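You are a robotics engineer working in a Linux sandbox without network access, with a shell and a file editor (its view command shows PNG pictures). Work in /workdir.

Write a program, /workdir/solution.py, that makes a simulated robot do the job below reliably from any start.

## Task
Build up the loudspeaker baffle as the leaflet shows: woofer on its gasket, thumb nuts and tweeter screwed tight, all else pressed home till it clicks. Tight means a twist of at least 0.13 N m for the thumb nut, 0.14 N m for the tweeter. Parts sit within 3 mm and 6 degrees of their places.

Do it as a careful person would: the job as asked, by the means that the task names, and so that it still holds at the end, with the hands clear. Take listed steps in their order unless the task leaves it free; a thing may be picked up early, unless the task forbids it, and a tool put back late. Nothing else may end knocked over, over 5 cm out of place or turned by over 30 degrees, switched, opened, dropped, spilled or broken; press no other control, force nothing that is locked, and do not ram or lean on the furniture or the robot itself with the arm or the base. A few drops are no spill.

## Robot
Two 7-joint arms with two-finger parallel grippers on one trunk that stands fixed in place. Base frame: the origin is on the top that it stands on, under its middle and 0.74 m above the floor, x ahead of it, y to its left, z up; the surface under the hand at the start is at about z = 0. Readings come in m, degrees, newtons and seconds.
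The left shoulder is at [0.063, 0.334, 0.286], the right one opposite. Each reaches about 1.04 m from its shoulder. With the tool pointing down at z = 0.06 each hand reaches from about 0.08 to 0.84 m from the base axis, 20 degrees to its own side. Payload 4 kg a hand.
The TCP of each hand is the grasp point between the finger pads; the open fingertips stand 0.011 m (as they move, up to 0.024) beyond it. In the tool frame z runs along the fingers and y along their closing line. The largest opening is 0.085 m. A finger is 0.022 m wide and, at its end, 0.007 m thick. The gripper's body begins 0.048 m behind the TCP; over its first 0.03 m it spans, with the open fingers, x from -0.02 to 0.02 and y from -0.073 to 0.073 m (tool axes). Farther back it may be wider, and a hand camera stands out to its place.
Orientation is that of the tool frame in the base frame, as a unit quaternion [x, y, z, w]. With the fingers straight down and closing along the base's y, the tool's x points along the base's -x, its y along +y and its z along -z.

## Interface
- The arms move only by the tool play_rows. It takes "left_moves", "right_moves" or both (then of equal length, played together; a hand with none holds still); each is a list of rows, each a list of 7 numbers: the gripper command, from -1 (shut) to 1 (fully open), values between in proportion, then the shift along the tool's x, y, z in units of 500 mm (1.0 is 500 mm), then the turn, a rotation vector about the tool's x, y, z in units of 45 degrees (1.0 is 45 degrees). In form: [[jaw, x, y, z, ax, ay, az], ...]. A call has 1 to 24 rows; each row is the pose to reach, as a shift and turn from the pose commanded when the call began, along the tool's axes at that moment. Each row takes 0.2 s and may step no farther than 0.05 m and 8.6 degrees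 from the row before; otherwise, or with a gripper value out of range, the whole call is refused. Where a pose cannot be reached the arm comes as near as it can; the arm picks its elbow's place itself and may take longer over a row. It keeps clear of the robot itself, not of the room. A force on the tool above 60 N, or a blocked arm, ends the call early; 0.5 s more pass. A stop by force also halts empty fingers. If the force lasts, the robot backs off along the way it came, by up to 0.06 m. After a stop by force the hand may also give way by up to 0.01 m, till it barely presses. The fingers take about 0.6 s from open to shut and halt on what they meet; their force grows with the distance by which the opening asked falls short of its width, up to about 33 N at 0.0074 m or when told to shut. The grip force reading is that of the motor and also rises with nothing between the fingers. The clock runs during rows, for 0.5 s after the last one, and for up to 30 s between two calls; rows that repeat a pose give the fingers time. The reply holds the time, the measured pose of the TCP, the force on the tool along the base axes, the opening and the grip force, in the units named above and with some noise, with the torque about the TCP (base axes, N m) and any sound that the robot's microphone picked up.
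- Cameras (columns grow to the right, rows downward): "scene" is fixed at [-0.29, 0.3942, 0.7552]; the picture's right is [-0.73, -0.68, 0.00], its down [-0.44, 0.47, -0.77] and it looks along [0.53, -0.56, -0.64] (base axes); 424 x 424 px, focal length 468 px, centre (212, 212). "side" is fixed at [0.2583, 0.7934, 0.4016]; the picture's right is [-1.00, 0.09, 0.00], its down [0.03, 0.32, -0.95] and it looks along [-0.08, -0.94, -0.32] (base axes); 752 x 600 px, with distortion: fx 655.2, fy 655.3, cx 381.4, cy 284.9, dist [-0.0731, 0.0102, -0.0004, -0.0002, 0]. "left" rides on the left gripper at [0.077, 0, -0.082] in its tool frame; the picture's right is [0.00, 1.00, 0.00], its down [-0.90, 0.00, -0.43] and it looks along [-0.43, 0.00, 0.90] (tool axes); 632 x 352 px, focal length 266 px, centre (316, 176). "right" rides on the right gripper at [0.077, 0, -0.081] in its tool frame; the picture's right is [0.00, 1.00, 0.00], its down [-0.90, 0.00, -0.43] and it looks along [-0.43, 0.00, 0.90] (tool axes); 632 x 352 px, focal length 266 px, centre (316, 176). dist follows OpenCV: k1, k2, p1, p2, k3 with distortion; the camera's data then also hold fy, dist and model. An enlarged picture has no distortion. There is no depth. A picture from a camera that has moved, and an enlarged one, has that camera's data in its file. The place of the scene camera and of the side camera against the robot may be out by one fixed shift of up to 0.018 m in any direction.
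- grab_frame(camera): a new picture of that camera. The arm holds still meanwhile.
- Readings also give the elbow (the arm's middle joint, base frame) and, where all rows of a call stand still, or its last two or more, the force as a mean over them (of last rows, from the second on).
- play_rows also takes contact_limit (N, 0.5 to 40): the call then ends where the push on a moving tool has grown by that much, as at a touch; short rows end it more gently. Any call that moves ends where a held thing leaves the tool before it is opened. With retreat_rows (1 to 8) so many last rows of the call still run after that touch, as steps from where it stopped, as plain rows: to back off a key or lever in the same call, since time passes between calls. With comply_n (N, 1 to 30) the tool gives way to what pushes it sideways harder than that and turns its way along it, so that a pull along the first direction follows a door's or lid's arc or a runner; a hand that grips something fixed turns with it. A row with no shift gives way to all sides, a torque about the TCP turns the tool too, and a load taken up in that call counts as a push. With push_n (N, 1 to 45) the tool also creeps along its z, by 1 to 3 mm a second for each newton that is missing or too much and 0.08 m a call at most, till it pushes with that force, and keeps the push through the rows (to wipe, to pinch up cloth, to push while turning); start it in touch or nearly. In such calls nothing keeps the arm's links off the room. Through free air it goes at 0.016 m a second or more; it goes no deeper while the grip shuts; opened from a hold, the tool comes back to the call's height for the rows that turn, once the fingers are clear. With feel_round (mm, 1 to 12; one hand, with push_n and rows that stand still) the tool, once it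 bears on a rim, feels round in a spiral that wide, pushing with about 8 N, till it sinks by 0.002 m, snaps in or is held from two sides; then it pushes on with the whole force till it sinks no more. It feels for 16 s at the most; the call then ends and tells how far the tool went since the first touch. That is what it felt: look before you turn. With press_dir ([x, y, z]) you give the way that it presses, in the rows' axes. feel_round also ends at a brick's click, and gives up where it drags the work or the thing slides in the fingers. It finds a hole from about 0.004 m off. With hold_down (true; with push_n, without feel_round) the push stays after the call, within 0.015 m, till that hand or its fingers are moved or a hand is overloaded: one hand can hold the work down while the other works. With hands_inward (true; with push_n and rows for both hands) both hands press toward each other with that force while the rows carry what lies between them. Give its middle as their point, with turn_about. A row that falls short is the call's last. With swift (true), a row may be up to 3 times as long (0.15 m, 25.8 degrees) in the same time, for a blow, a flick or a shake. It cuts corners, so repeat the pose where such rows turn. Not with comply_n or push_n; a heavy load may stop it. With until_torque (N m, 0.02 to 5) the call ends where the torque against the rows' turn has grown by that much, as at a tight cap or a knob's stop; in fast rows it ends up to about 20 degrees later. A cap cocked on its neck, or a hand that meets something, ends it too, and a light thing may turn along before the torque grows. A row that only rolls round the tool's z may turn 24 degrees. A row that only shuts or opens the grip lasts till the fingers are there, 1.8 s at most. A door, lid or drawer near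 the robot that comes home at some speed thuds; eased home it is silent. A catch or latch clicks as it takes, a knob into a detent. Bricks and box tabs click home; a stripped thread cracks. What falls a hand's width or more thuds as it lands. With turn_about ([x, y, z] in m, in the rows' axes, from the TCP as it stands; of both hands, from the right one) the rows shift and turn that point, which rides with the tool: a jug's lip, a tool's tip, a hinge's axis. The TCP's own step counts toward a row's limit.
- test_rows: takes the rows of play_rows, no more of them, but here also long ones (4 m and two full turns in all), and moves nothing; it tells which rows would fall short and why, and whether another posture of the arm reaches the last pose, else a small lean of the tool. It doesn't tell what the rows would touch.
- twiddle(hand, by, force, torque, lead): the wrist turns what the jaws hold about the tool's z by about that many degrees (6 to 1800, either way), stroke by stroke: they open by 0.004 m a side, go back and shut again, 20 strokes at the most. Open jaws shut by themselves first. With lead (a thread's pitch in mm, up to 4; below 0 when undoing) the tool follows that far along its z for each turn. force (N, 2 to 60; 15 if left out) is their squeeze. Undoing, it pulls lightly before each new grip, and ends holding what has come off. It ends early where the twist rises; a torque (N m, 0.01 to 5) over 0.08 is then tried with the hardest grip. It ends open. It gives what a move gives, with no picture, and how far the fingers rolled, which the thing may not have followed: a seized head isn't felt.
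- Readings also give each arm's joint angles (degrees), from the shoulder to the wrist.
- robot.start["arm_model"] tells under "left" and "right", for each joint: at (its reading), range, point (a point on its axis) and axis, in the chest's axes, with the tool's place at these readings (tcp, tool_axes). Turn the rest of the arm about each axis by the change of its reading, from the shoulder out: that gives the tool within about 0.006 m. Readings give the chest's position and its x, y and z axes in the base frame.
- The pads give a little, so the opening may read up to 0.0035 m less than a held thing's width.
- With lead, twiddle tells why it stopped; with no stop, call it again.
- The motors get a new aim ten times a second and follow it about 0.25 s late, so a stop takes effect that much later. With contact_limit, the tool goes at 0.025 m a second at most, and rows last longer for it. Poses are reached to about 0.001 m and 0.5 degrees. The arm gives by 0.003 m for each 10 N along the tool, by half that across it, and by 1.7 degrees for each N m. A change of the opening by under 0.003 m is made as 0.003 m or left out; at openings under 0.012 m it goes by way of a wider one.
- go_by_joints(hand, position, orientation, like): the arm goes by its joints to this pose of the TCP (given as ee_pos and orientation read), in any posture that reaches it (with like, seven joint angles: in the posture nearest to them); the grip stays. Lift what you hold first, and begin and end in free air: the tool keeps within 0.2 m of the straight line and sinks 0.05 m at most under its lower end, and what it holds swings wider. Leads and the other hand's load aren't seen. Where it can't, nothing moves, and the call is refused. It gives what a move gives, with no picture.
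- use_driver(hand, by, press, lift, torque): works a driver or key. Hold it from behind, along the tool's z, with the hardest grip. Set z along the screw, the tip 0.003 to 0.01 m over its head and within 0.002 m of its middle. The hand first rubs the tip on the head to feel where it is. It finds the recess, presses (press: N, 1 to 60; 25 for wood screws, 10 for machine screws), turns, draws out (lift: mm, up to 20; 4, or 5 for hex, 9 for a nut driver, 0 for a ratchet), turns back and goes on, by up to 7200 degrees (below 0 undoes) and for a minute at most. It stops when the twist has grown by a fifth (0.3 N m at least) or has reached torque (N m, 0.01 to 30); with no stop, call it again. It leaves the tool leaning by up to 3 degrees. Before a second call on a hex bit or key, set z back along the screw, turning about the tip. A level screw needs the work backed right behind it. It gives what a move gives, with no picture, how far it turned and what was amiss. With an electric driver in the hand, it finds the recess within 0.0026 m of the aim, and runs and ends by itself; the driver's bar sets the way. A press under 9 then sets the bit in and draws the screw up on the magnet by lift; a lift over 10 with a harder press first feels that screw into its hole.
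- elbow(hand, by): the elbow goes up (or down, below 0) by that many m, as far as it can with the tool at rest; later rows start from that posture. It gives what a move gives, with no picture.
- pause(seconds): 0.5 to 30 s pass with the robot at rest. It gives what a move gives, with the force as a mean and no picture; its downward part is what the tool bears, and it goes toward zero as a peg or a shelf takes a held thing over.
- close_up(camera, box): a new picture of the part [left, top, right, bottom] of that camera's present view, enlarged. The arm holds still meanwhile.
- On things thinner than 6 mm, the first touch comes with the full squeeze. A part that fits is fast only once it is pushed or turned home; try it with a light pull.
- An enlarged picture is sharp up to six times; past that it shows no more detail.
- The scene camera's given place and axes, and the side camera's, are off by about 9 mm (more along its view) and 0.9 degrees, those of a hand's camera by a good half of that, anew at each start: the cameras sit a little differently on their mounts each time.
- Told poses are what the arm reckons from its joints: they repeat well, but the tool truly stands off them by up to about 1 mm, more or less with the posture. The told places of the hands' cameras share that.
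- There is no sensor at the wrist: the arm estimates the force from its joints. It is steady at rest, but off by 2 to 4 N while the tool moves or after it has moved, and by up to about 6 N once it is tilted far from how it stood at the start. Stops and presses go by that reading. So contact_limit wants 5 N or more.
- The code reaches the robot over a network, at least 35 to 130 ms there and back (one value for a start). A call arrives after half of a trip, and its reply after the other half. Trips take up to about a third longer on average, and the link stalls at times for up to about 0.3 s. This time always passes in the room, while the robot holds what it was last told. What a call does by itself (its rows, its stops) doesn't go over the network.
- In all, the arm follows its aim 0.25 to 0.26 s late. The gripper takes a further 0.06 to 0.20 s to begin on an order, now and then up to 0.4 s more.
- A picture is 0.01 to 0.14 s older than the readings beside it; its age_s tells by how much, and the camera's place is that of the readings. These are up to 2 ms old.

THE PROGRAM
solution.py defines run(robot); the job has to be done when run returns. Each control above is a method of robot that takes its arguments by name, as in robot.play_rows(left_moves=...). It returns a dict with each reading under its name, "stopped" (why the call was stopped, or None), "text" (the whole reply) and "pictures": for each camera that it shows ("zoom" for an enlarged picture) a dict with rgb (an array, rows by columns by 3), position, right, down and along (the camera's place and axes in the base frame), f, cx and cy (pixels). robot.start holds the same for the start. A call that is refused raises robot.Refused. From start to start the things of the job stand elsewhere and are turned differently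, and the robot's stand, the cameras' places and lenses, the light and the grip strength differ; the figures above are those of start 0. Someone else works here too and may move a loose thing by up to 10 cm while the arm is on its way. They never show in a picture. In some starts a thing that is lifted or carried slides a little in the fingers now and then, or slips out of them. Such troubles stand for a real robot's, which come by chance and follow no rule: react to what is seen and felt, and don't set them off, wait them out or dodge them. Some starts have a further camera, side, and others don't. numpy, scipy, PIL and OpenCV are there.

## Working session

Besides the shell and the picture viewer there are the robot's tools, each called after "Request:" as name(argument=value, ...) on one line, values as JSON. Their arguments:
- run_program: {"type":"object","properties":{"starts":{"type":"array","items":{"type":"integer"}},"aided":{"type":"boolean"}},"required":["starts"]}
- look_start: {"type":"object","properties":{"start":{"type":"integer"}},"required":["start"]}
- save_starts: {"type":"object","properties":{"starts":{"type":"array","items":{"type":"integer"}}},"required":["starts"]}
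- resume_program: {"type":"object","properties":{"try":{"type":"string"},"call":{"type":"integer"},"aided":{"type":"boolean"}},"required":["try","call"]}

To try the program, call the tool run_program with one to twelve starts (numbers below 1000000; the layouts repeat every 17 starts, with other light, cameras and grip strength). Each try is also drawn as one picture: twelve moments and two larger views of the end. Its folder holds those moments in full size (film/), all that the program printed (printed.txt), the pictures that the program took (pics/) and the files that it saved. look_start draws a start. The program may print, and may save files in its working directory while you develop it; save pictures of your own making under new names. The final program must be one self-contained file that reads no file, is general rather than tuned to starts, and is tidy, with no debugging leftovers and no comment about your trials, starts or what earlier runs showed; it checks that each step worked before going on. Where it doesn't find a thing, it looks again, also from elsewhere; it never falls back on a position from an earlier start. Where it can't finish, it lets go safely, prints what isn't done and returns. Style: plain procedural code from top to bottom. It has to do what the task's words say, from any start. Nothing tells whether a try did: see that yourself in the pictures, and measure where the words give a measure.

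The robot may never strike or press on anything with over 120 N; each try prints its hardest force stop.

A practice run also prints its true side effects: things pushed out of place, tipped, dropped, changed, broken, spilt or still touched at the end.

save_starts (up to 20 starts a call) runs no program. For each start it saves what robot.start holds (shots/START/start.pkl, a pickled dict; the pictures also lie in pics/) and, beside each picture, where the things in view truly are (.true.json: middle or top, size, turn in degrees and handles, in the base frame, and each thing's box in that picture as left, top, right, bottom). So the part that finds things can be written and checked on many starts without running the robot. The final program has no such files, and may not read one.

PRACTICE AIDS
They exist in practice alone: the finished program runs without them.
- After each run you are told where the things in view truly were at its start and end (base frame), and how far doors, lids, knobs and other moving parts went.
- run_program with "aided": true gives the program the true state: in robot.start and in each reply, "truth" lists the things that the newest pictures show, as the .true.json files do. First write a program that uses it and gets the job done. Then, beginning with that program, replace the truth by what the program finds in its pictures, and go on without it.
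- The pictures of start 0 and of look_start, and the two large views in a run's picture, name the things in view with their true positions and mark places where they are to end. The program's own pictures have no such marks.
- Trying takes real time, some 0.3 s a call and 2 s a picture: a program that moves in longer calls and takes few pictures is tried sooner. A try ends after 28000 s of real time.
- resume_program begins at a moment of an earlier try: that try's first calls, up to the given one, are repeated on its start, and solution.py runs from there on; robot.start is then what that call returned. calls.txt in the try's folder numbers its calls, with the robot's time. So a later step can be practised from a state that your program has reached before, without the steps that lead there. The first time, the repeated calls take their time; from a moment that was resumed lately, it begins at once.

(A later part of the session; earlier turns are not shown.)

View /workdir/pics/s72.png

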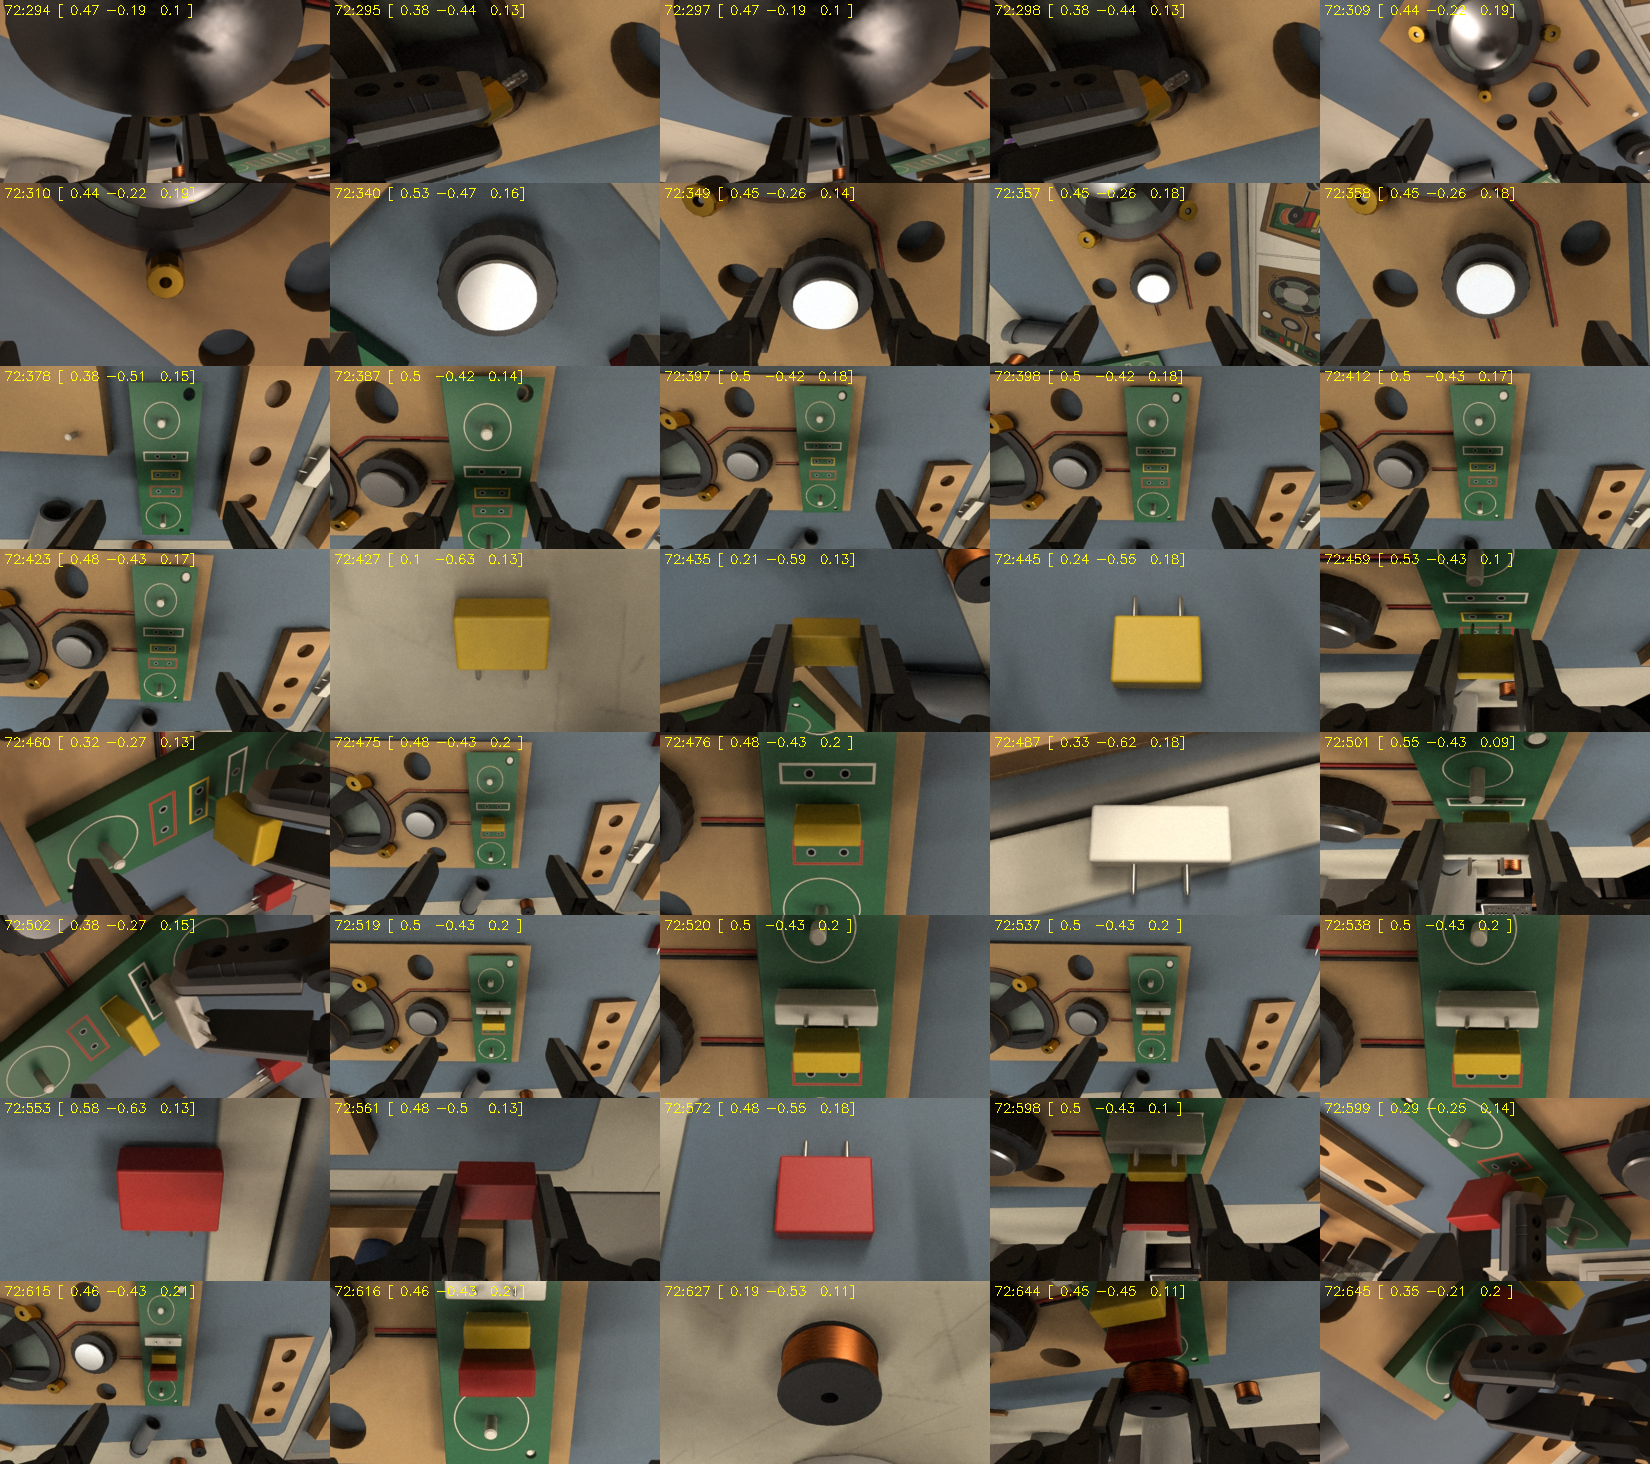

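View /workdir/pics/s71.png

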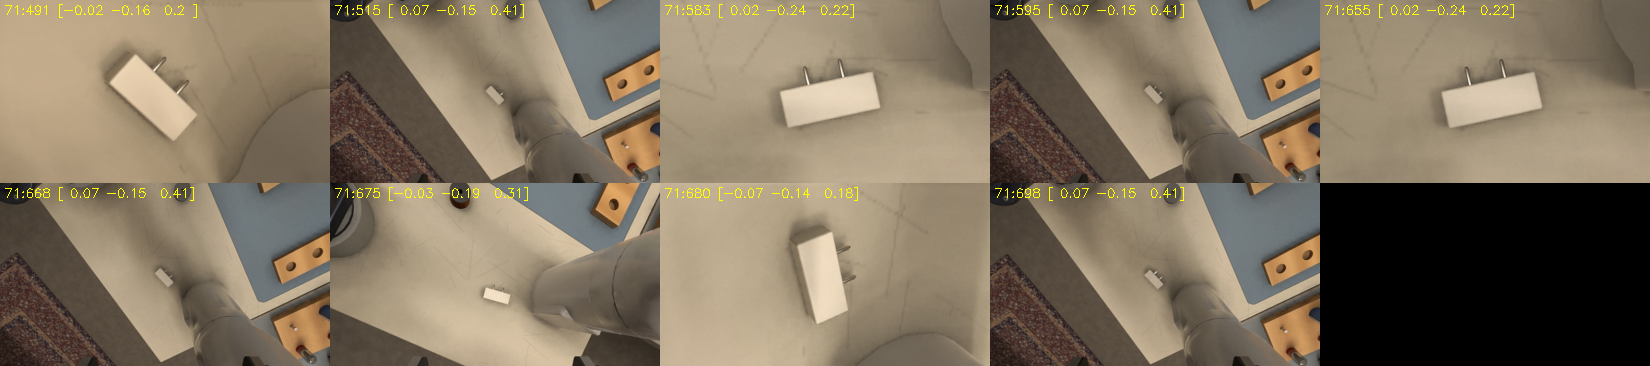

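```bash
cd /workdir; md5sum solution.py /tmp/final_2105.py; grep -n "def check_thread" -A28 src/80_work.py; grep -n "def plug_in" -A70 src/80_work.py
```

```text
0d628f051ed39cc6c7c462b70c48ed19  solution.py
0d628f051ed39cc6c7c462b70c48ed19  /tmp/final_2105.py
199:def check_thread(job, goal, kind):
200-    """A threaded part that slides right down to its seat is upside down, and has to be turned over first."""
201-    load = job["load"]
202-    if tool_pose(job, load["hand"])[2, 3] - goal[2, 3] < kind["seat"] / 2:
203-        flip = shift(0, 0, kind["top"]) @ UPSIDE_DOWN
204-        load.update(held=load["held"] @ flip, grip=inverse(flip) @ load["grip"], start=load["start"] @ flip)
205-        load["thing"]["fallen"] = True
206-        raise RuntimeError("the part is upside down")
207-
208-
209-def set_in(job, host, place, how):
210-    """Bring the load to its place and let go of it there."""
211-    load = job["load"]
212-    hand, thing = load["hand"], load["thing"]
213-    kind = KINDS[thing["name"]]
214-    place = place @ spin(Z, heading((inverse(host["pose"] @ place) @ load["end"])[:2, 0]))
215-    travel(job, hand, raised(load["end"], kind["entry"] + 10 * MM) @ inverse(load["held"]), load)
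216-    note_exit(job, hand, load["leaving"][0], Z)
217-    thing["pose"] = tool_pose(job, hand) @ load["held"]
218-    leaning = tool_pose(job, hand)[2, 2] > -np.cos(np.radians(20))
219-    watched = (leaning or how == "plug") and watch(job, host["pose"] @ place)
220-    for _ in range(5):
221-        goal = line_up(job, host, place, watched)
222-        if (plug_in if how == "plug" else feel_in)(job, hand, goal, kind):
223-            if how == "screw":
224-                check_thread(job, goal, kind)
225-            job["exit"][hand] = *load["leaving"], job["aim"][hand][2, 3] + load["leaving"][1][2]
226-            thing.update(pose=raised(host["pose"] @ place, kind["seat"]), host=host)
227-            let_go(job, hand)
190:def plug_in(job, hand, goal, kind):
191-    """Push the load's legs into their holes till it clicks or goes no farther; False if they miss."""
192-    left = lower(job, hand, goal, kind)
193-    for force, highest in ((9, 10 * MM), (14, 9 * MM), (20, 6.3 * MM), (27, 5.5 * MM)):
194-        if left < highest and not job["clicked"]:
195-            left = push_down(job, hand, goal, force)
196-    return job["clicked"] or left < 3 * MM
197-
198-
199-def check_thread(job, goal, kind):
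200-    """A threaded part that slides right down to its seat is upside down, and has to be turned over first."""
201-    load = job["load"]
202-    if tool_pose(job, load["hand"])[2, 3] - goal[2, 3] < kind["seat"] / 2:
203-        flip = shift(0, 0, kind["top"]) @ UPSIDE_DOWN
204-        load.update(held=load["held"] @ flip, grip=inverse(flip) @ load["grip"], start=load["start"] @ flip)
205-        load["thing"]["fallen"] = True
206-        raise RuntimeError("the part is upside down")
207-
208-
209-def set_in(job, host, place, how):
210-    """Bring the load to its place and let go of it there."""
211-    load = job["load"]
212-    hand, thing = load["hand"], load["thing"]
213-    kind = KINDS[thing["name"]]
214-    place = place @ spin(Z, heading((inverse(host["pose"] @ place) @ load["end"])[:2, 0]))
215-    travel(job, hand, raised(load["end"], kind["entry"] + 10 * MM) @ inverse(load["held"]), load)
216-    note_exit(job, hand, load["leaving"][0], Z)
217-    thing["pose"] = tool_pose(job, hand) @ load["held"]
218-    leaning = tool_pose(job, hand)[2, 2] > -np.cos(np.radians(20))
219-    watched = (leaning or how == "plug") and watch(job, host["pose"] @ place)
220-    for _ in range(5):
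221-        goal = line_up(job, host, place, watched)
222-        if (plug_in if how == "plug" else feel_in)(job, hand, goal, kind):
223-            if how == "screw":
224-                check_thread(job, goal, kind)
225-            job["exit"][hand] = *load["leaving"], job["aim"][hand][2, 3] + load["leaving"][1][2]
226-            thing.update(pose=raised(host["pose"] @ place, kind["seat"]), host=host)
227-            let_go(job, hand)
228-            return
229-        straight(job, hand, raised(job["aim"][hand], 10 * MM), 4 * MM)
230-    raise RuntimeError("the part does not go in")
231-
232-
233-# ---------------------------------------------------------------- making a part fast
234-
235-def stand_over(job, thing, tool, width, turn=15):
236-    """Bring a hand upright over the thing, in the given tool pose or turned from it in such steps; the hand."""
237-    tools = np.array([tool @ spin(Z, angle) for angle in range(0, 360, turn)])
238-    options = []
239-    for hand in SHOULDERS:
240-        costs, gaps, _ = ease(hand, tools, width, obstacles(job, thing))
241-        options += [(cost + np.dot(apart(job["aim"][hand], T), (3, 0.003)), hand, gap, raised(T, BACK))
242-                    for cost, gap, T in zip(costs, gaps, tools) if np.isfinite(cost)]
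243-    for _, hand, gap, above in sorted(options, key=lambda option: option[0])[:30]:
244-        way = way_to(job, hand, job["aim"][hand], above)
245-        if way:
246-            park(job, other(hand))
247-            if reachable(job, hand, sample(way, 20) + [raised(above, -BACK)]):
248-                job["jaw"][hand] = 1.0
249-                travel(job, hand, above)
250-                note_exit(job, hand, gap, Z)
251-                return hand
252-    raise RuntimeError("no way to get over the " + thing["name"])
253-
254-
255-def check_in_place(job, hand, thing, host, place):
256-    """How high the thing is seen to stand over its place; one that is not there counts as loose again."""
257-    offset = see_in_place(job, hand, thing, host, place)
258-    if offset is None or np.linalg.norm(offset[:2]) > 2.5 * MM:
259-        forget(job, thing, thing["pose"][:3, 3])
260-        raise RuntimeError("the part is not on its place")
```

```bash
cd /workdir; grep -n "def lower" -A45 src/*.py | head -90; grep -n "check_thread\|fallen\|UPSIDE_DOWN" src/*.py
```

```text
src/80_work.py:169:def lower(job, hand, goal, kind):
src/80_work.py-170-    """Lower the load gently; how far over the goal it comes to bear."""
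src/80_work.py-171-    settle(job, hand, raised(goal, kind["entry"] + 1.5 * MM), 0.5 * MM)
src/80_work.py-172-    straight(job, hand, raised(goal, -1 * MM), (kind["entry"] + 3 * MM) / 18, contact_limit=5)
src/80_work.py-173-    return tool_pose(job, hand)[2, 3] - goal[2, 3]
src/80_work.py-174-
src/80_work.py-175-
src/80_work.py-176-def push_down(job, hand, goal, force, **options):
src/80_work.py-177-    """Push straight down with a force; how far over the goal the tool is then."""
src/80_work.py-178-    tool = job["aim"][hand]
src/80_work.py-179-    play(job, hand, [tool] * 6, push_n=force, press_dir=(-tool[2, :3]).tolist(), **options)
src/80_work.py-180-    return tool_pose(job, hand)[2, 3] - goal[2, 3]
src/80_work.py-181-
src/80_work.py-182-
src/80_work.py-183-def feel_in(job, hand, goal, kind):
src/80_work.py-184-    """Lower the load till it sits in its place, feeling round for the way in; False if it does not."""
src/80_work.py-185-    enough = kind["seat"] + 2 * MM
src/80_work.py-186-    return (lower(job, hand, goal, kind) < enough or push_down(job, hand, goal, 9) < enough
src/80_work.py-187-            or push_down(job, hand, goal, 10, feel_round=3) < enough)
src/80_work.py-188-
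src/80_work.py-189-
src/80_work.py-190-def plug_in(job, hand, goal, kind):
src/80_work.py-191-    """Push the load's legs into their holes till it clicks or goes no farther; False if they miss."""
src/80_work.py-192-    left = lower(job, hand, goal, kind)
src/80_work.py-193-    for force, highest in ((9, 10 * MM), (14, 9 * MM), (20, 6.3 * MM), (27, 5.5 * MM)):
src/80_work.py-194-        if left < highest and not job["clicked"]:
src/80_work.py-195-            left = push_down(job, hand, goal, force)
src/80_work.py-196-    return job["clicked"] or left < 3 * MM
src/80_work.py-197-
src/80_work.py-198-
src/80_work.py-199-def check_thread(job, goal, kind):
src/80_work.py-200-    """A threaded part that slides right down to its seat is upside down, and has to be turned over first."""
src/80_work.py-201-    load = job["load"]
src/80_work.py-202-    if tool_pose(job, load["hand"])[2, 3] - goal[2, 3] < kind["seat"] / 2:
src/80_work.py-203-        flip = shift(0, 0, kind["top"]) @ UPSIDE_DOWN
src/80_work.py-204-        load.update(held=load["held"] @ flip, grip=inverse(flip) @ load["grip"], start=load["start"] @ flip)
src/80_work.py-205-        load["thing"]["fallen"] = True
src/80_work.py-206-        raise RuntimeError("the part is upside down")
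src/80_work.py-207-
src/80_work.py-208-
src/80_work.py-209-def set_in(job, host, place, how):
src/80_work.py-210-    """Bring the load to its place and let go of it there."""
src/80_work.py-211-    load = job["load"]
src/80_work.py-212-    hand, thing = load["hand"], load["thing"]
src/80_work.py-213-    kind = KINDS[thing["name"]]
src/80_work.py-214-    place = place @ spin(Z, heading((inverse(host["pose"] @ place) @ load["end"])[:2, 0]))
--
src/95_debug.py:51:def lower(job, hand, goal, kind):
src/95_debug.py-52-    r = _lower(job, hand, goal, kind); note("LOWER %.1f" % (r * 1000)); return r
src/95_debug.py-53-_push = push_down
src/95_debug.py-54-def push_down(job, hand, goal, force, **o):
src/95_debug.py-55-    r = _push(job, hand, goal, force, **o); d = (tool_pose(job, hand)[:3, 3] - goal[:3, 3]) / MM; note("PUSH %d: %.1f (%.1f %.1f)" % (force, r * 1000, d[0], d[1])); return r
src/95_debug.py-56-_touch = touch_top
src/95_debug.py-57-def touch_top(*a):
src/95_debug.py-58-    r = _touch(*a); note("TOP %.1f" % (r * 1000)); return r
src/95_debug.py-59-_watch = watch
src/95_debug.py-60-def watch(job, place):
src/95_debug.py-61-    r = _watch(job, place); h = other(job["load"]["hand"]); e = (tool_pose(job, h) @ MOUNT)[:3, 3] - place[:3, 3]
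src/95_debug.py-62-    note("WATCH", r, round(heading(e)), round(np.degrees(np.arcsin(unit(e)[2]))), round(np.linalg.norm(e) * 1000)); return r
src/95_debug.py-63-_see = see_in_place
src/95_debug.py-64-def see_in_place(*a):
src/95_debug.py-65-    r = _see(*a); note("SEAT", None if r is None else (r * 1000).round(1).tolist()); return r
src/95_debug.py-66-def found(job, name):
src/95_debug.py-67-    t = named(job, name)[-1]; note("FOUND", name, (middle_of(KINDS[name], t["pose"]) * 1000).round().astype(int).tolist(), t["pose"][2, :3].round(2).tolist(), "slant %.0f" % np.degrees(np.arccos(min(t["ground"][2, 2], 1))))
src/95_debug.py-68-_look_for = look_for
src/95_debug.py-69-def look_for(job, hand, name, view):
src/95_debug.py-70-    r = _look_for(job, hand, name, view)
src/95_debug.py-71-    if r: found(job, name)
src/95_debug.py-72-    return r
src/95_debug.py-73-_examine = examine
src/95_debug.py-74-def examine(job, name, view, spot, turn):
src/95_debug.py-75-    DBG["quiet"] = True; t0 = time.time()
src/95_debug.py-76-    try: share, T, ground = _examine(job, name, view, spot, turn)
src/95_debug.py-77-    finally: DBG["quiet"] = False
src/95_debug.py-78-    if T is None: note("EXAMINE no way", name); return share, T, ground
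src/95_debug.py-79-    DBG["views"][-1].update(exam=(name, spot, {k: x for k, x in view.items() if k not in ("rgb", "fields", "drawn")}, share, T, ground))
src/95_debug.py-80-    m = middle_of(KINDS[name], T)
src/95_debug.py-81-    tr = [x for x in DBG.get("truth") or [] if name.split()[0] in x["name"] and ("gasket" in x["name"]) == (name == "gasket")]
src/95_debug.py-82-    x = min(tr, key=lambda x: np.linalg.norm(np.array(x["centre"]) - m)) if tr else None
src/95_debug.py-83-    note("EXAMINE", DBG["calls"], name, "%.2f" % share, (m * 1000).round().astype(int).tolist(), "t%.0f" % np.degrees(np.arccos(np.clip(T[2, 2], -1, 1))), "s%.0f" % np.degrees(np.arccos(min(ground[2, 2], 1))),
src/95_debug.py-84-         x and "true %s t%s" % (((np.array(x["centre"]) - m) * 1000).round().astype(int).tolist(), x.get("tilt")), "%.0fs" % (time.time() - t0))
src/95_debug.py-85-    return share, T, ground
src/95_debug.py-86-_forget_moved = forget_moved
src/95_debug.py-87-def forget_moved(job, view, hint):
src/95_debug.py-88-    a = list(job["things"]); _forget_moved(job, view, hint); gone = [t["name"] for t in a if not any(t is u for u in job["things"])]
src/95_debug.py-89-    if gone: note("MOVED", gone)
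src/20_parts.py:38:UPRIGHT, ON_SIDE, UPSIDE_DOWN = np.eye(4), spin(X, 90), spin(X, 180)
src/20_parts.py:50:                rests=[ON_SIDE], falls=[spin(Y, 90), UPSIDE_DOWN, UPRIGHT])
src/20_parts.py:106:        top=14 * MM, pitch=0.8, nip=40, rests=[UPRIGHT], falls=[ON_SIDE, UPSIDE_DOWN], stops=[ON_SIDE]),
src/20_parts.py:111:        top=36 * MM, pitch=2.3, nip=4, rests=[UPRIGHT], falls=[ON_SIDE, UPSIDE_DOWN], stops=[ON_SIDE]),
src/20_parts.py:134:        rests=[UPRIGHT, spin(Y, 92.7)], falls=[UPSIDE_DOWN]),
src/75_find.py:6:GROUNDS = ["mat", "baffle", "gasket", "woofer", "board"]  # what a fallen part may lie on
src/75_find.py:123:def grounds(job, name, fallen):
src/75_find.py:125:    return [t for t in job["things"] if (fallen and t["name"] in GROUNDS and t["name"] != name)
src/75_find.py:133:def guesses(job, view, name, fallen):
src/75_find.py:135:    kind, mat, beneath = KINDS[name], named(job, "mat")[0], grounds(job, name, fallen)
src/75_find.py:143:        for rest in kind["rests"] + (kind.get("falls", []) if fallen else []):
src/75_find.py:148:    for score, T in sorted(found, key=lambda f: -f[0])[:12 if fallen else 8 * len(kind["rests"])]:
src/75_find.py:175:    """The heights on which a fallen part may have come to lie round a point, its own places among them."""
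src/75_find.py:188:    """Look from close by at a spot that the picture shows, and try all ways in which a fallen part may lie there.
src/75_find.py:215:def look_for_fallen(job, name, view, turn, examined):
src/75_find.py:223:                job["things"].append(dict(name=name, pose=T, ground=ground, host=None, fallen=True))
src/75_find.py:338:                                            else look_for_fallen(job, name, view, turn, spots)):
src/80_work.py:57:                - 15 * t.get("fallen", False), t, plan) for t in loose for plan in plans_for(job, t, goal)]
src/80_work.py:199:def check_thread(job, goal, kind):
src/80_work.py:203:        flip = shift(0, 0, kind["top"]) @ UPSIDE_DOWN
src/80_work.py:205:        load["thing"]["fallen"] = True
src/80_work.py:224:                check_thread(job, goal, kind)
src/96_drop.py:30:        t["pose"] = t["pose"] @ shift(0, 0, KINDS[name]["top"]) @ UPSIDE_DOWN; t["fallen"] = True; note("FLIP", name)
```

```bash
cd /workdir; sed -n 30,150p src/20_parts.py; sed -n 260,400p src/80_work.py
```

```text
    On a fenced face they may not reach beyond low.
    """
    x, z = np.meshgrid(np.linspace(-half, half, 5), np.linspace(low, high, 15))
    return dict(frame=frame, width=width * MM, face=np.column_stack([x.ravel(), z.ravel()]) * MM,
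                fences=[(np.eye(4), low * MM)] if fenced else [])


UPRIGHT, ON_SIDE, UPSIDE_DOWN = np.eye(4), spin(X, 90), spin(X, 180)
GREY = [(-1.5, 0.25), (0.05, 0.3), (-0.19, -0.02)]


def leaded(length, thickness, height, tint):
    middle, half = at(0, 0, height / 2), thickness / 2 - 0.5
    return dict(tint=tint, solids=[box(-length / 2, length / 2, -thickness / 2, thickness / 2, 0, height),
                                   drum(0.8, -8, 0, -7.5), drum(0.8, -8, 0, 7.5)], rounding=0.8 * MM,
                holds=[hold(length, half, 0, height, spin(Z, 90))],
                spares=[hold(length, half, 0, height / 2, middle @ spin(Z, 90) @ spin(Y, a), True) for a in (0, 180)]
                + [hold(height, half, 9, length / 2, middle @ spin(Z, 90) @ spin(X, a), True) for a in (90, -90)],
                turn=180, leans=range(-60, 61, 5), floor=0, entry=8 * MM, seat=0, top=height * MM,
                rests=[ON_SIDE], falls=[spin(Y, 90), UPSIDE_DOWN, UPRIGHT])


def coil(radius):
    return dict(tint=GREY, solids=[drum(radius, 0, 2), drum(radius, 18, 20)], bulk=[drum(radius - 1.5, 2, 18)],
                rings=[ring(3.25, 20)], holds=[hold(2 * radius, 2, 0, 20)],
                turn=15, leans=range(-45, 46, 15), floor=1.5 * MM, entry=13.5 * MM, seat=1.5 * MM, top=20 * MM,
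                rests=[UPRIGHT], falls=[ON_SIDE])


FOOTPRINTS = [(1.65, 13.55, 5), (-17.5, 16.05, 6.5), (20.8, 20.05, 4.6)]
EARS = [(x, y) for x in (-47.4, 47.4) for y in (-47.4, 47.4)]

# solids have edges that a picture shows; bulk only hides things and is in the way; rings and lines are further edges.
# tint: its colour.  sure: the share of its outline that a picture has to show, where that is more than usual.
# holds: where it is taken.  spares: further holds, only to lay it elsewhere, closing up to cant degrees off level.
# turn: the part is the same after so many degrees.  leans: how the tool may lean against its z when fitting it.
# floor: how low the fingertips may reach on it.  top, span: where they press on it, and how far apart.
# entry: how far over its place it first meets what takes it.  seat: how far over it it stands till it is made fast.
# pitch: its thread, in mm.  nip: the last turn of the fingers once it is down, in degrees.
# rests: how it lies on a bench, the handiest way first.  falls: how else it may lie after a fall.
# stops: how else it may be laid down, to turn it over in two goes.
KINDS = {
    "mat": dict(
        solids=[box(-114, 36, -323, -273, 0, 17)], turn=360, rests=[UPRIGHT],
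        lines=loop((166, 353, 0), (166, -353, 0), (-166, -353, 0), (-166, 353, 0))),
    "leaflet": dict(
        solids=[], body=[box(-2, 200, -214, 214, 0, 312)], turn=360, rests=[spin(Y, 30)],
        lines=loop((0, 210, 7), (0, -210, 7), (0, -210, 304), (0, 210, 304))
        + loop((0, -64, 17.5), (0, -186.3, 17.5), (0, -186.3, 85.6), (0, -64, 85.6))
        + loop((0, 74.7, 90.3), (0, -41.3, 69), (0, -23.8, 18), (0, 92, 38.8))
        + [line((0, 200, z), (0, -200, z)) for z in (14, 101.3, 188.4)]
        + [line((0, y, 101), (0, y, 275)) for y in (-200.5, -100.5, 0, 100.5, 200.5)]),
    "baffle": dict(
        tint=[(-0.5, 1), (0.1, 0.7), (-0.9, -0.1)],
        solids=[box(-160, 160, -90, 90, 0, 18), drum(4, 18, 28, 136, 72), drum(2.7, 18, 28, 136, -72),
                *(drum(2.5, 18, 35, x - 80, y) for x, y in EARS)],
        rings=[ring(44.6, 18, -80), ring(19.2, 18, 30), ring(15.1, 18, 30, 64), ring(15.1, 18, 30, -64)],
        turn=360, rests=[UPRIGHT]),
    "stand": dict(solids=[box(-67, 67, -8, 8, 0, 8), box(-8, 8, -67, 67, 0, 8)], turn=90, rests=[UPRIGHT]),
    "gasket": dict(
        tint=[(-0.7, 0.1), (0.26, 0.6), (-0.4, -0.1)],
        solids=[], bulk=[], rings=[ring(63, 3), ring(47, 3)], body=[drum(63, 0, 3)],
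        holds=[hold(16, 8, 0, 3, at(0, 55, 0)), hold(16, 8, 0, 3, at(0, 55, 0) @ spin(Z, 180))],
        turn=15, leans=[0], floor=-1 * MM, entry=17 * MM, seat=0, sure=0.6, rests=[UPRIGHT]),
    "woofer": dict(
        tint=GREY,
        solids=[drum(60, 0, 3), drum(28, 36, 50.5), *(drum(9, 0, 3, x, y) for x, y in EARS)],
        bulk=[drum(40, 3, 11), drum(32, 11, 21), drum(24, 21, 36), drum(26.5, 50, 52)],
        rings=[ring(26.5, 52), ring(47, 3), *(ring(3, 3, x, y) for x, y in EARS)],
        holds=[hold(56, 2, 36, 50, spin(Z, a)) for a in (0, 30, 60)],
        turn=90, leans=[0], floor=32 * MM, entry=14 * MM, seat=0, rests=[UPRIGHT]),
    "nut": dict(
        tint=[(-1, 1.3), (-0.05, 0.7), (-2.5, -0.4)],
        solids=[drum(8.3, 0.4, 13)], rings=[ring(7.5, 14), ring(2.7, 14), ring(2.7, 0)], bulk=[drum(7.5, 0, 14)],
        holds=[hold(16.5, 1.5, 1, 13)], turn=15, leans=range(-45, 46, 15), floor=5 * MM, entry=11 * MM, seat=4.7 * MM,
        top=14 * MM, pitch=0.8, nip=40, rests=[UPRIGHT], falls=[ON_SIDE, UPSIDE_DOWN], stops=[ON_SIDE]),
    "tweeter": dict(
        tint=GREY,
        solids=[drum(18.4, 0, 12), drum(25.6, 12, 28), drum(16.2, 28, 36)],
        holds=[hold(51.5, 2, 12, 28)], turn=15, leans=range(-45, 46, 15), floor=15 * MM, entry=12 * MM, seat=4.5 * MM,
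        top=36 * MM, pitch=2.3, nip=4, rests=[UPRIGHT], falls=[ON_SIDE, UPSIDE_DOWN], stops=[ON_SIDE]),
    "board": dict(
        tint=[(-0.7, 0.4), (-0.8, -0.08), (-0.6, -0.15)],
        solids=[box(-28, 28, -80, 80, 0, 12), drum(3, 12, 25.5, -3, 52), drum(3, 12, 25.5, -3, -50.7)],
        rings=[ring(4.5, 12, 18, 72), ring(3.16, 12, 18, -72),
               *(ring(2.3, 12, x, y) for x in (-7.5, 7.5) for y, _, _ in FOOTPRINTS)],
        printed=[edge for y, a, b in FOOTPRINTS for a, b in ((a, b), (a - 1, b - 1))
                 for edge in loop((a, y + b, 12), (a, y - b, 12), (-a, y - b, 12), (-a, y + b, 12))],
        holds=[hold(56, 11, 0, 12, spin(Z, a)) for a in (90, -90)],
        spares=[hold(6, 1, 14, 25, at(-3, y, 0) @ spin(Z, a), True) for y in (52, -50.7) for a in (0, 180)],
        turn=360, leans=range(-30, 31, 15), floor=3 * MM, entry=10 * MM, seat=1.5 * MM, top=12 * MM, sure=0.65,
        rests=[UPRIGHT]),
    "treble capacitor": leaded(27, 10, 20, [(0.1, 0.9), (0.15, 0.5), (-2.5, -0.5)]),
    "bass capacitor": leaded(32, 13, 25, [(-1.3, 0.3), (0.6, 2), (-0.4, 0.05)]),
    "resistor": leaded(40, 9, 16, [(0.35, 1.4), (0.02, 0.24), (-0.19, 0)]),
    "large coil": coil(19),
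    "small coil": coil(14.5),
    "tube": dict(
        tint=GREY,
        solids=[drum(15, 0, 80), drum(18, 12, 15)], rings=[ring(13, 0), ring(13, 80)],
        holds=[hold(30, 2, 48, 76)], cant=16,
        spares=[hold(30, 2, 18, 44, fenced=True), hold(80, 10, -2, 14, at(0, 0, 40) @ ON_SIDE, True)],
        turn=15, leans=range(-60, 61, 15), floor=40 * MM, entry=12 * MM, seat=1.5 * MM, top=80 * MM, span=21 * MM,
        rests=[UPRIGHT, spin(Y, 92.7)], falls=[UPSIDE_DOWN]),
}

# The leaflet's steps: the part, what takes it, its place there, and how it is made fast.
STEPS = [
    ("gasket", "baffle", at(-80, 0, 18), "lay"),
    ("woofer", "baffle", at(-80, 0, 21), "lay"),
    *(("nut", "baffle", at(x - 80, y, 24), "screw") for x, y in (EARS[0], EARS[3], EARS[1], EARS[2])),
    ("tweeter", "baffle", at(30, 0, 6), "screw"),
    ("board", "baffle", at(118, 0, 18), "press"),
    ("treble capacitor", "board", at(0, 1.65, 12), "plug"),
    ("resistor", "board", at(0, 20.8, 12), "plug"),
    ("bass capacitor", "board", at(0, -17.5, 12), "plug"),
    ("large coil", "board", at(-3, -50.7, 12), "press"),
    ("small coil", "board", at(-3, 52, 12), "press"),
    ("tube", "baffle", at(30, 64, 6), "press"),
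    ("tube", "baffle", at(30, -64, 6), "press"),
        raise RuntimeError("the part is not on its place")
    return offset[2]


def over_middle(job, hand, T, height):
    """The tool's pose, turned as it is now, upright and at a height over the origin of T."""
    return pose(apply(T, height * Z), axes(-Z, job["aim"][hand][:3, 0]))


def touch_top(job, hand, thing, home):
    """Lay the fingertips on the part's top; how far over its home it stands."""
    kind = KINDS[thing["name"]]
    span = kind.get("span", 0)
    touch = over_middle(job, hand, home, kind["top"] + fingertip(span))
    straight(job, hand, raised(touch, 0.8 * BACK))
    set_jaws(job, hand, span)
    straight(job, hand, raised(touch, 12 * MM), contact_limit=7)
    for _ in range(2):
        straight(job, hand, raised(touch, -3 * MM), 1 * MM, contact_limit=5)
        left = tool_pose(job, hand)[2, 3] - touch[2, 3]
        if left < kind["seat"] / 2 + 1 * MM:
            break
    return left


def press_home(job, thing, host, place):
    """Press on the part's top with the fingertips till it clicks."""
    kind = KINDS[thing["name"]]
    span = kind.get("span", 0)
    hand = stand_over(job, thing, thing["pose"] @ shift(0, 0, kind["top"] + fingertip(span)) @ DOWN, span)
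    check_in_place(job, hand, thing, host, place)
    left = touch_top(job, hand, thing, host["pose"] @ place)
    require(left < 6.5 * MM, "the part stands too high to be pressed")
    home = raised(tool_pose(job, hand), -left)
    for force in (18, 24, 30, 40):
        left = push_down(job, hand, home, force)
        if job["clicked"]:
            break
    back_out(job, hand)
    thing["presses"] = thing.get("presses", 0) + 1
    require(job["clicked"] or (thing["presses"] > 1 and left < 1.5 * MM), "the part does not click home")


def twiddle(job, hand, by, pitch):
    """Turn a part along its thread; whether the fingers kept hold of it and the twist rose to what is asked."""
    reply = command(job, "twiddle", hand=hand, by=by, force=15, torque=TWIST, lead=pitch if by > 0 else -pitch)
    job["aim"][hand] = tool_pose(job, hand)
    return opening(job, hand) > 10 * MM and "twist" in (reply["stopped"] or "")


def screw_down(job, hand, pitch, lowest):
    """Turn a part down its thread; whether it has become tight.

    The hand can lag behind the sinking part, so it is set deeper between the goes, at most to the height lowest.
    """
    height = job["aim"][hand][2, 3]
    for _ in range(5):
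        tight = twiddle(job, hand, 1800, pitch)
        height = lowest if tight else max(height - 2 * MM, lowest)
        lag = job["aim"][hand][2, 3] - height
        if lag > 1.5 * MM:
            set_jaws(job, hand, job["exit"][hand][0])
            straight(job, hand, raised(job["aim"][hand], -lag), contact_limit=7)
        if tight:
            return True
    return False


def nip_up(job, hand, degrees):
    """Give a part that has met its seat a last small turn with the hardest grip."""
    set_jaws(job, hand, 0)
    play(job, hand, [job["aim"][hand] @ spin(Z, a) for a in np.arange(4, degrees + 1, 4)])


def screw_tight(job, thing, host, place):
    """Turn the part down its thread till it is tight, and feel that it is down."""
    kind = KINDS[thing["name"]]
    width = kind["holds"][0]["width"]
    height = kind["floor"] + 2 * MM + fingertip(width)
    hand = stand_over(job, thing, thing["pose"] @ shift(0, 0, height) @ DOWN, width)
    check_in_place(job, hand, thing, host, place)
    goal, gap = over_middle(job, hand, thing["pose"], height), job["exit"][hand][0]
    set_jaws(job, hand, gap)
    settle(job, hand, raised(goal, 0.8 * BACK))
    require(not straight(job, hand, goal, contact_limit=7)["stopped"], "the fingers met something")
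    try:
        if thing.pop("jammed", False):
            twiddle(job, hand, -150, kind["pitch"])
            set_jaws(job, hand, gap)
        tight = screw_down(job, hand, kind["pitch"], (host["pose"] @ place)[2, 3] + height)
        if tight:
            unwind(job, hand, goal)
            nip_up(job, hand, kind["nip"])
    finally:
        set_jaws(job, hand, gap)
        straight(job, hand, raised(job["aim"][hand], 0.8 * BACK))
        unwind(job, hand, goal)
    left = touch_top(job, hand, thing, host["pose"] @ place)
    back_out(job, hand)
    thing.update(pose=raised(host["pose"] @ place, max(left, 0)), jammed=left > 2.2 * MM)
    require(tight and not thing["jammed"], "the part is not tight on its seat")


def make_room(job):
    """Where the leaflet leaves a leaning hand too little room, draw the baffle a little nearer by its board."""
    baffle, board, leaflet = (named(job, name)[0] for name in ("baffle", "board", "leaflet"))
    lacking = 150 * MM - (leaflet["pose"][0, 3] - board["pose"][0, 3])
    if lacking < 10 * MM or baffle.get("drawn"):
        return
    width, move = KINDS["board"]["holds"][0]["width"], shift(-min(lacking, 28 * MM), 0, 0)
    grip = shift(0, 0, 4 * MM + fingertip(width)) @ spin(Z, 90) @ DOWN
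    hand = stand_over(job, board, board["pose"] @ grip, width, 180)
    trust(job, follow_baffle(job, hand), "the baffle is not where it was")
    goal = min((board["pose"] @ grip @ spin(Z, a) for a in (0, 180)), key=lambda T: apart(T, job["aim"][hand])[1])
    set_jaws(job, hand, job["exit"][hand][0])
    settle(job, hand, raised(goal, 0.8 * BACK))
    require(not straight(job, hand, goal, contact_limit=7)["stopped"], "the fingers met something")
    set_jaws(job, hand, 0)
    baffle["drawn"] = job["clicked"] = True
    straight(job, hand, move @ goal, 3 * MM, rest=2)
    put(job, baffle, move @ baffle["pose"])
    let_go(job, hand)
    set_jaws(job, hand, WIDEST)
    board["popped"], job["clicked"] = not job["clicked"], False
    trust(job, follow_baffle(job, hand), "the baffle is not where it was drawn")


def attempt_step(job, name, host, place, how, tried):
    """Do what is still to be done of a step."""
    if job["unsure"]:
        job["unsure"] = False
        find_baffle(job)
        find_leaflet(job)
    if how == "plug":
        make_room(job)
    if host.get("popped"):
        press_home(job, host, host["host"], inverse(host["host"]["pose"]) @ host["pose"])
        host["popped"] = False
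    there = [t for t in named(job, name) if t["host"] and apart(t["pose"], host["pose"] @ place)[0] < 0.015]
    if missing(job) and (job["hint"] is not None or not (there or [t for t in named(job, name) if not t["host"]])):
        hint, job["hint"] = job["hint"], None
```

```bash
cd /workdir; sed -n 1,168p src/80_work.py; cat src/90*.py
```

```text
# ---------------------------------------------------------------- taking a part and setting it down

UNSEEN = "the part is nowhere to be seen"


def note_exit(job, hand, gap, away):
    """Before the hand goes into a tight place, note how it gets out: the opening, the direction and the height."""
    job["exit"][hand] = gap, away, job["aim"][hand][2, 3]


def back_out(job, hand):
    _, away, height = job["exit"].pop(hand)
    goal = pose(away * max(height - job["aim"][hand][2, 3], 0) / away[2]) @ job["aim"][hand]
    stopped = straight(job, hand, goal, 0.02)["stopped"]
    require(not stopped or ("left the tool" in stopped and not job["load"]), "the hand was stopped as it drew back")
    if not near(tool_pose(job, hand), goal, 3 * MM, 2):
        settle(job, hand, goal)


def let_go(job, hand):
    set_jaws(job, hand, job["exit"][hand][0])
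    job["load"] = None
    back_out(job, hand)


def holds(job, load):
    return -4.5 * MM < opening(job, load["hand"]) - load["width"] < 2 * MM


def forget(job, thing, place):
    """The thing is not where it was thought to be; it has to be looked for round that place."""
    job["things"] = all_but(job, [thing])
    job["hint"] = np.array([place[0], place[1], 0])


def workable(job, thing, plan):
    """Whether there are clear ways for a plan, and the arm says that it can go them."""
    hand, grip, kind = plan["hand"], plan["grip"], KINDS[thing["name"]]
    grasp, end = plan["start"] @ grip, plan["end"] @ grip
    above, over = pose(plan["taking"][1]) @ grasp, raised(end, kind["entry"] + 10 * MM)
    there = way_to(job, hand, job["aim"][hand], above)
    onward = there and way_to(job, hand, above, over, dict(thing=thing, held=inverse(grip)), plan["width"])
    if not onward or not all(way_to(job, hand, T, parking(hand)) for T in (above, pose(plan["leaving"][1]) @ end)):
        return False
    park(job, other(hand))
    tools = sample(there, 10) + [grasp, above] + sample(onward, 10) + [end, pose(plan["leaving"][1]) @ end]
    return reachable(job, hand, tools)


def choose(job, name, goal, tried):
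    """The loose part of that name that is easiest to bring to the goal, and the plan for it."""
    loose = [t for t in named(job, name) if not t["host"]]
    require(loose, UNSEEN)
    options = [(plan["cost"] + 4 * sum(near(plan["start"] @ plan["grip"], T, 0.03, 20) for T in tried)
                - 15 * t.get("fallen", False), t, plan) for t in loose for plan in plans_for(job, t, goal)]
    options.sort(key=lambda option: option[0])
    for _ in range(2):
        for _, thing, plan in options[:25]:
            if workable(job, thing, plan):
                return thing, plan
        park_both(job)
    forget(job, loose[-1], loose[-1]["pose"][:3, 3])
    raise RuntimeError("no way to take the " + name)


def take(job, thing, plan):
    """Pick the thing up; it is the job's load from then on."""
    hand, (gap, away) = plan["hand"], plan["taking"]
    thing["pose"] = plan["start"]
    job["jaw"][hand] = 1.0
    travel(job, hand, pose(away) @ thing["pose"] @ plan["grip"])
    if not locate(job, hand, thing):
        forget(job, thing, thing["pose"][:3, 3])
        raise RuntimeError("the part is not where it was")
    goal = thing["pose"] @ plan["grip"]
    note_exit(job, hand, gap, away)
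    set_jaws(job, hand, gap)
    settle(job, hand, pose(0.8 * away) @ goal)
    straight(job, hand, goal, contact_limit=7)
    trust(job, near(tool_pose(job, hand), goal, 3 * MM, 3), "the fingers met something")
    set_jaws(job, hand, 0)
    held = nudge(difference(tool_pose(job, hand), goal) * (1, 0, 1, 0, 1, 0)) @ inverse(plan["grip"])
    job["load"] = dict(plan, thing=thing, held=held, start=thing["pose"])
    require(holds(job, job["load"]), "the fingers did not get the part")
    back_out(job, hand)


def has_room(job, tool):
    """Whether the hand with the load can stand so."""
    load = job["load"]
    room = clearance(obstacles(job, load["thing"]), tool[None], hand_balls(load["width"]))[0]
    return room > -3.5 * MM and np.isfinite(strain(load["hand"], tool[None])[0])


def look_at_load(job, hand, *places):
    """An enlarged picture of the load and of the places where it is to go."""
    load = job["load"]
    load["thing"]["pose"] = tool_pose(job, load["hand"]) @ load["held"]
    points = skin(body(KINDS[load["thing"]["name"]]))
    return close_up(job, hand, np.concatenate([apply(T, points) for T in (load["thing"]["pose"], *places)]), 28 * MM)


def set_down(job, end, ground, leaving):
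    """Lay the load on the bench, in the given pose or as near to it as the grip allows."""
    load = job["load"]
    hand, (gap, away) = load["hand"], leaving
    travel(job, hand, pose(away) @ end @ load["grip"], load)
    note_exit(job, hand, gap, away)
    see_load(job, look_at_load(job, hand))
    goal = end @ inverse(load["held"])
    goal = goal if has_room(job, goal) else end @ load["grip"]
    straight(job, hand, pose(0.8 * away) @ goal)
    if not straight(job, hand, raised(goal, 6 * MM), contact_limit=6)["stopped"]:
        straight(job, hand, raised(goal, -6 * MM), 1 * MM, contact_limit=5)
    load["thing"].update(pose=end, ground=ground)
    let_go(job, hand)


def recover(job):
    """After a broken-off attempt, get back to empty hands out of the way.

    A load goes back to where it came from; if that has failed once, it is laid down where the hand is.
    """
    load = job["load"]
    hand = load and load["hand"]
    if load and holds(job, load) and not load.get("returning"):
        load["returning"] = True
        park(job, other(hand))
        if hand in job["exit"]:
            back_out(job, hand)
        set_down(job, load["start"], load["thing"]["ground"], load["taking"])
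    elif load:
        if holds(job, load):
            straight(job, hand, raised(job["aim"][hand], -job["aim"][hand][2, 3]), 4 * MM, contact_limit=5)
        gap = load["taking"][0] if holds(job, load) else opening(job, hand)
        job["exit"].setdefault(hand, (gap, Z, job["aim"][hand][2, 3] + BACK))
        forget(job, load["thing"], tool_pose(job, hand)[:3, 3])
        job["load"] = None
    for hand in list(job["exit"]):
        let_go(job, hand)
    park_both(job)


# ---------------------------------------------------------------- fitting a part

def line_up(job, host, place, watched):
    """Hold the load just over its place, by sight; the tool's pose with the part right home."""
    load = job["load"]
    hand, kind = load["hand"], KINDS[load["thing"]["name"]]
    goal = host["pose"] @ place @ inverse(load["held"])
    for _ in range(3):
        settle(job, hand, raised(goal, kind["entry"] + 5 * MM))
        view = look_at_load(job, hand, host["pose"] @ place)
        require(watched or see_load(job, view), "the part is not seen in the fingers")
        trust(job, see_host(job, view, host, place), "its place is not seen")
        if watched:
            side = look_at_load(job, other(hand), host["pose"] @ place)
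            seen = see_load_from_side(job, side, host, place) or see_load(job, view)
            require(seen, "the part is not seen in the fingers")
        before, goal = goal, host["pose"] @ place @ inverse(load["held"])
        require(has_room(job, goal), "the part has shifted too far in the fingers")
        if near(before, goal, 1.5 * MM, 1.5):
            break
    return goal




# ---------------------------------------------------------------- the job

def new_job(robot):
    job = dict(robot=robot, reading=robot.start, begun=robot.start["time_s"], jaw=dict(left=1.0, right=1.0), mount={},
               lens={}, things=[], exit={}, load=None, hint=None, unsure=False, clicked=False)
    job["aim"] = {hand: tool_pose(job, hand) for hand in SHOULDERS}
    return job


def get_ready(job):
    """Calibrate the hands' cameras and find all things; None then, else what stood in the way."""
    try:
        for hand in ("right", "left"):
            for turn in (0, 20, -20):
                straighten(job, hand, parking(hand) @ spin(Z, turn))
                if calibrate(job, hand):
                    break
            else:
                return "the " + hand + " camera does not show its fingers"
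        find_baffle(job)
        find_leaflet(job)
        find_parts(job)
    except (RuntimeError, job["robot"].Refused) as error:
        return str(error)
    return None


def run(robot):
    job = new_job(robot)
    to_do = list(STEPS)
    trouble = get_ready(job)
    while to_do and not trouble:
        trouble = do_step(job, *to_do[0])
        if not trouble:
            print("fitted:", to_do.pop(0)[0])
    for _ in range(3):
        with suppress(RuntimeError, robot.Refused):
            recover(job)
    if trouble:
        print("not done:", ", ".join(step[0] for step in to_do), "-", trouble)
```

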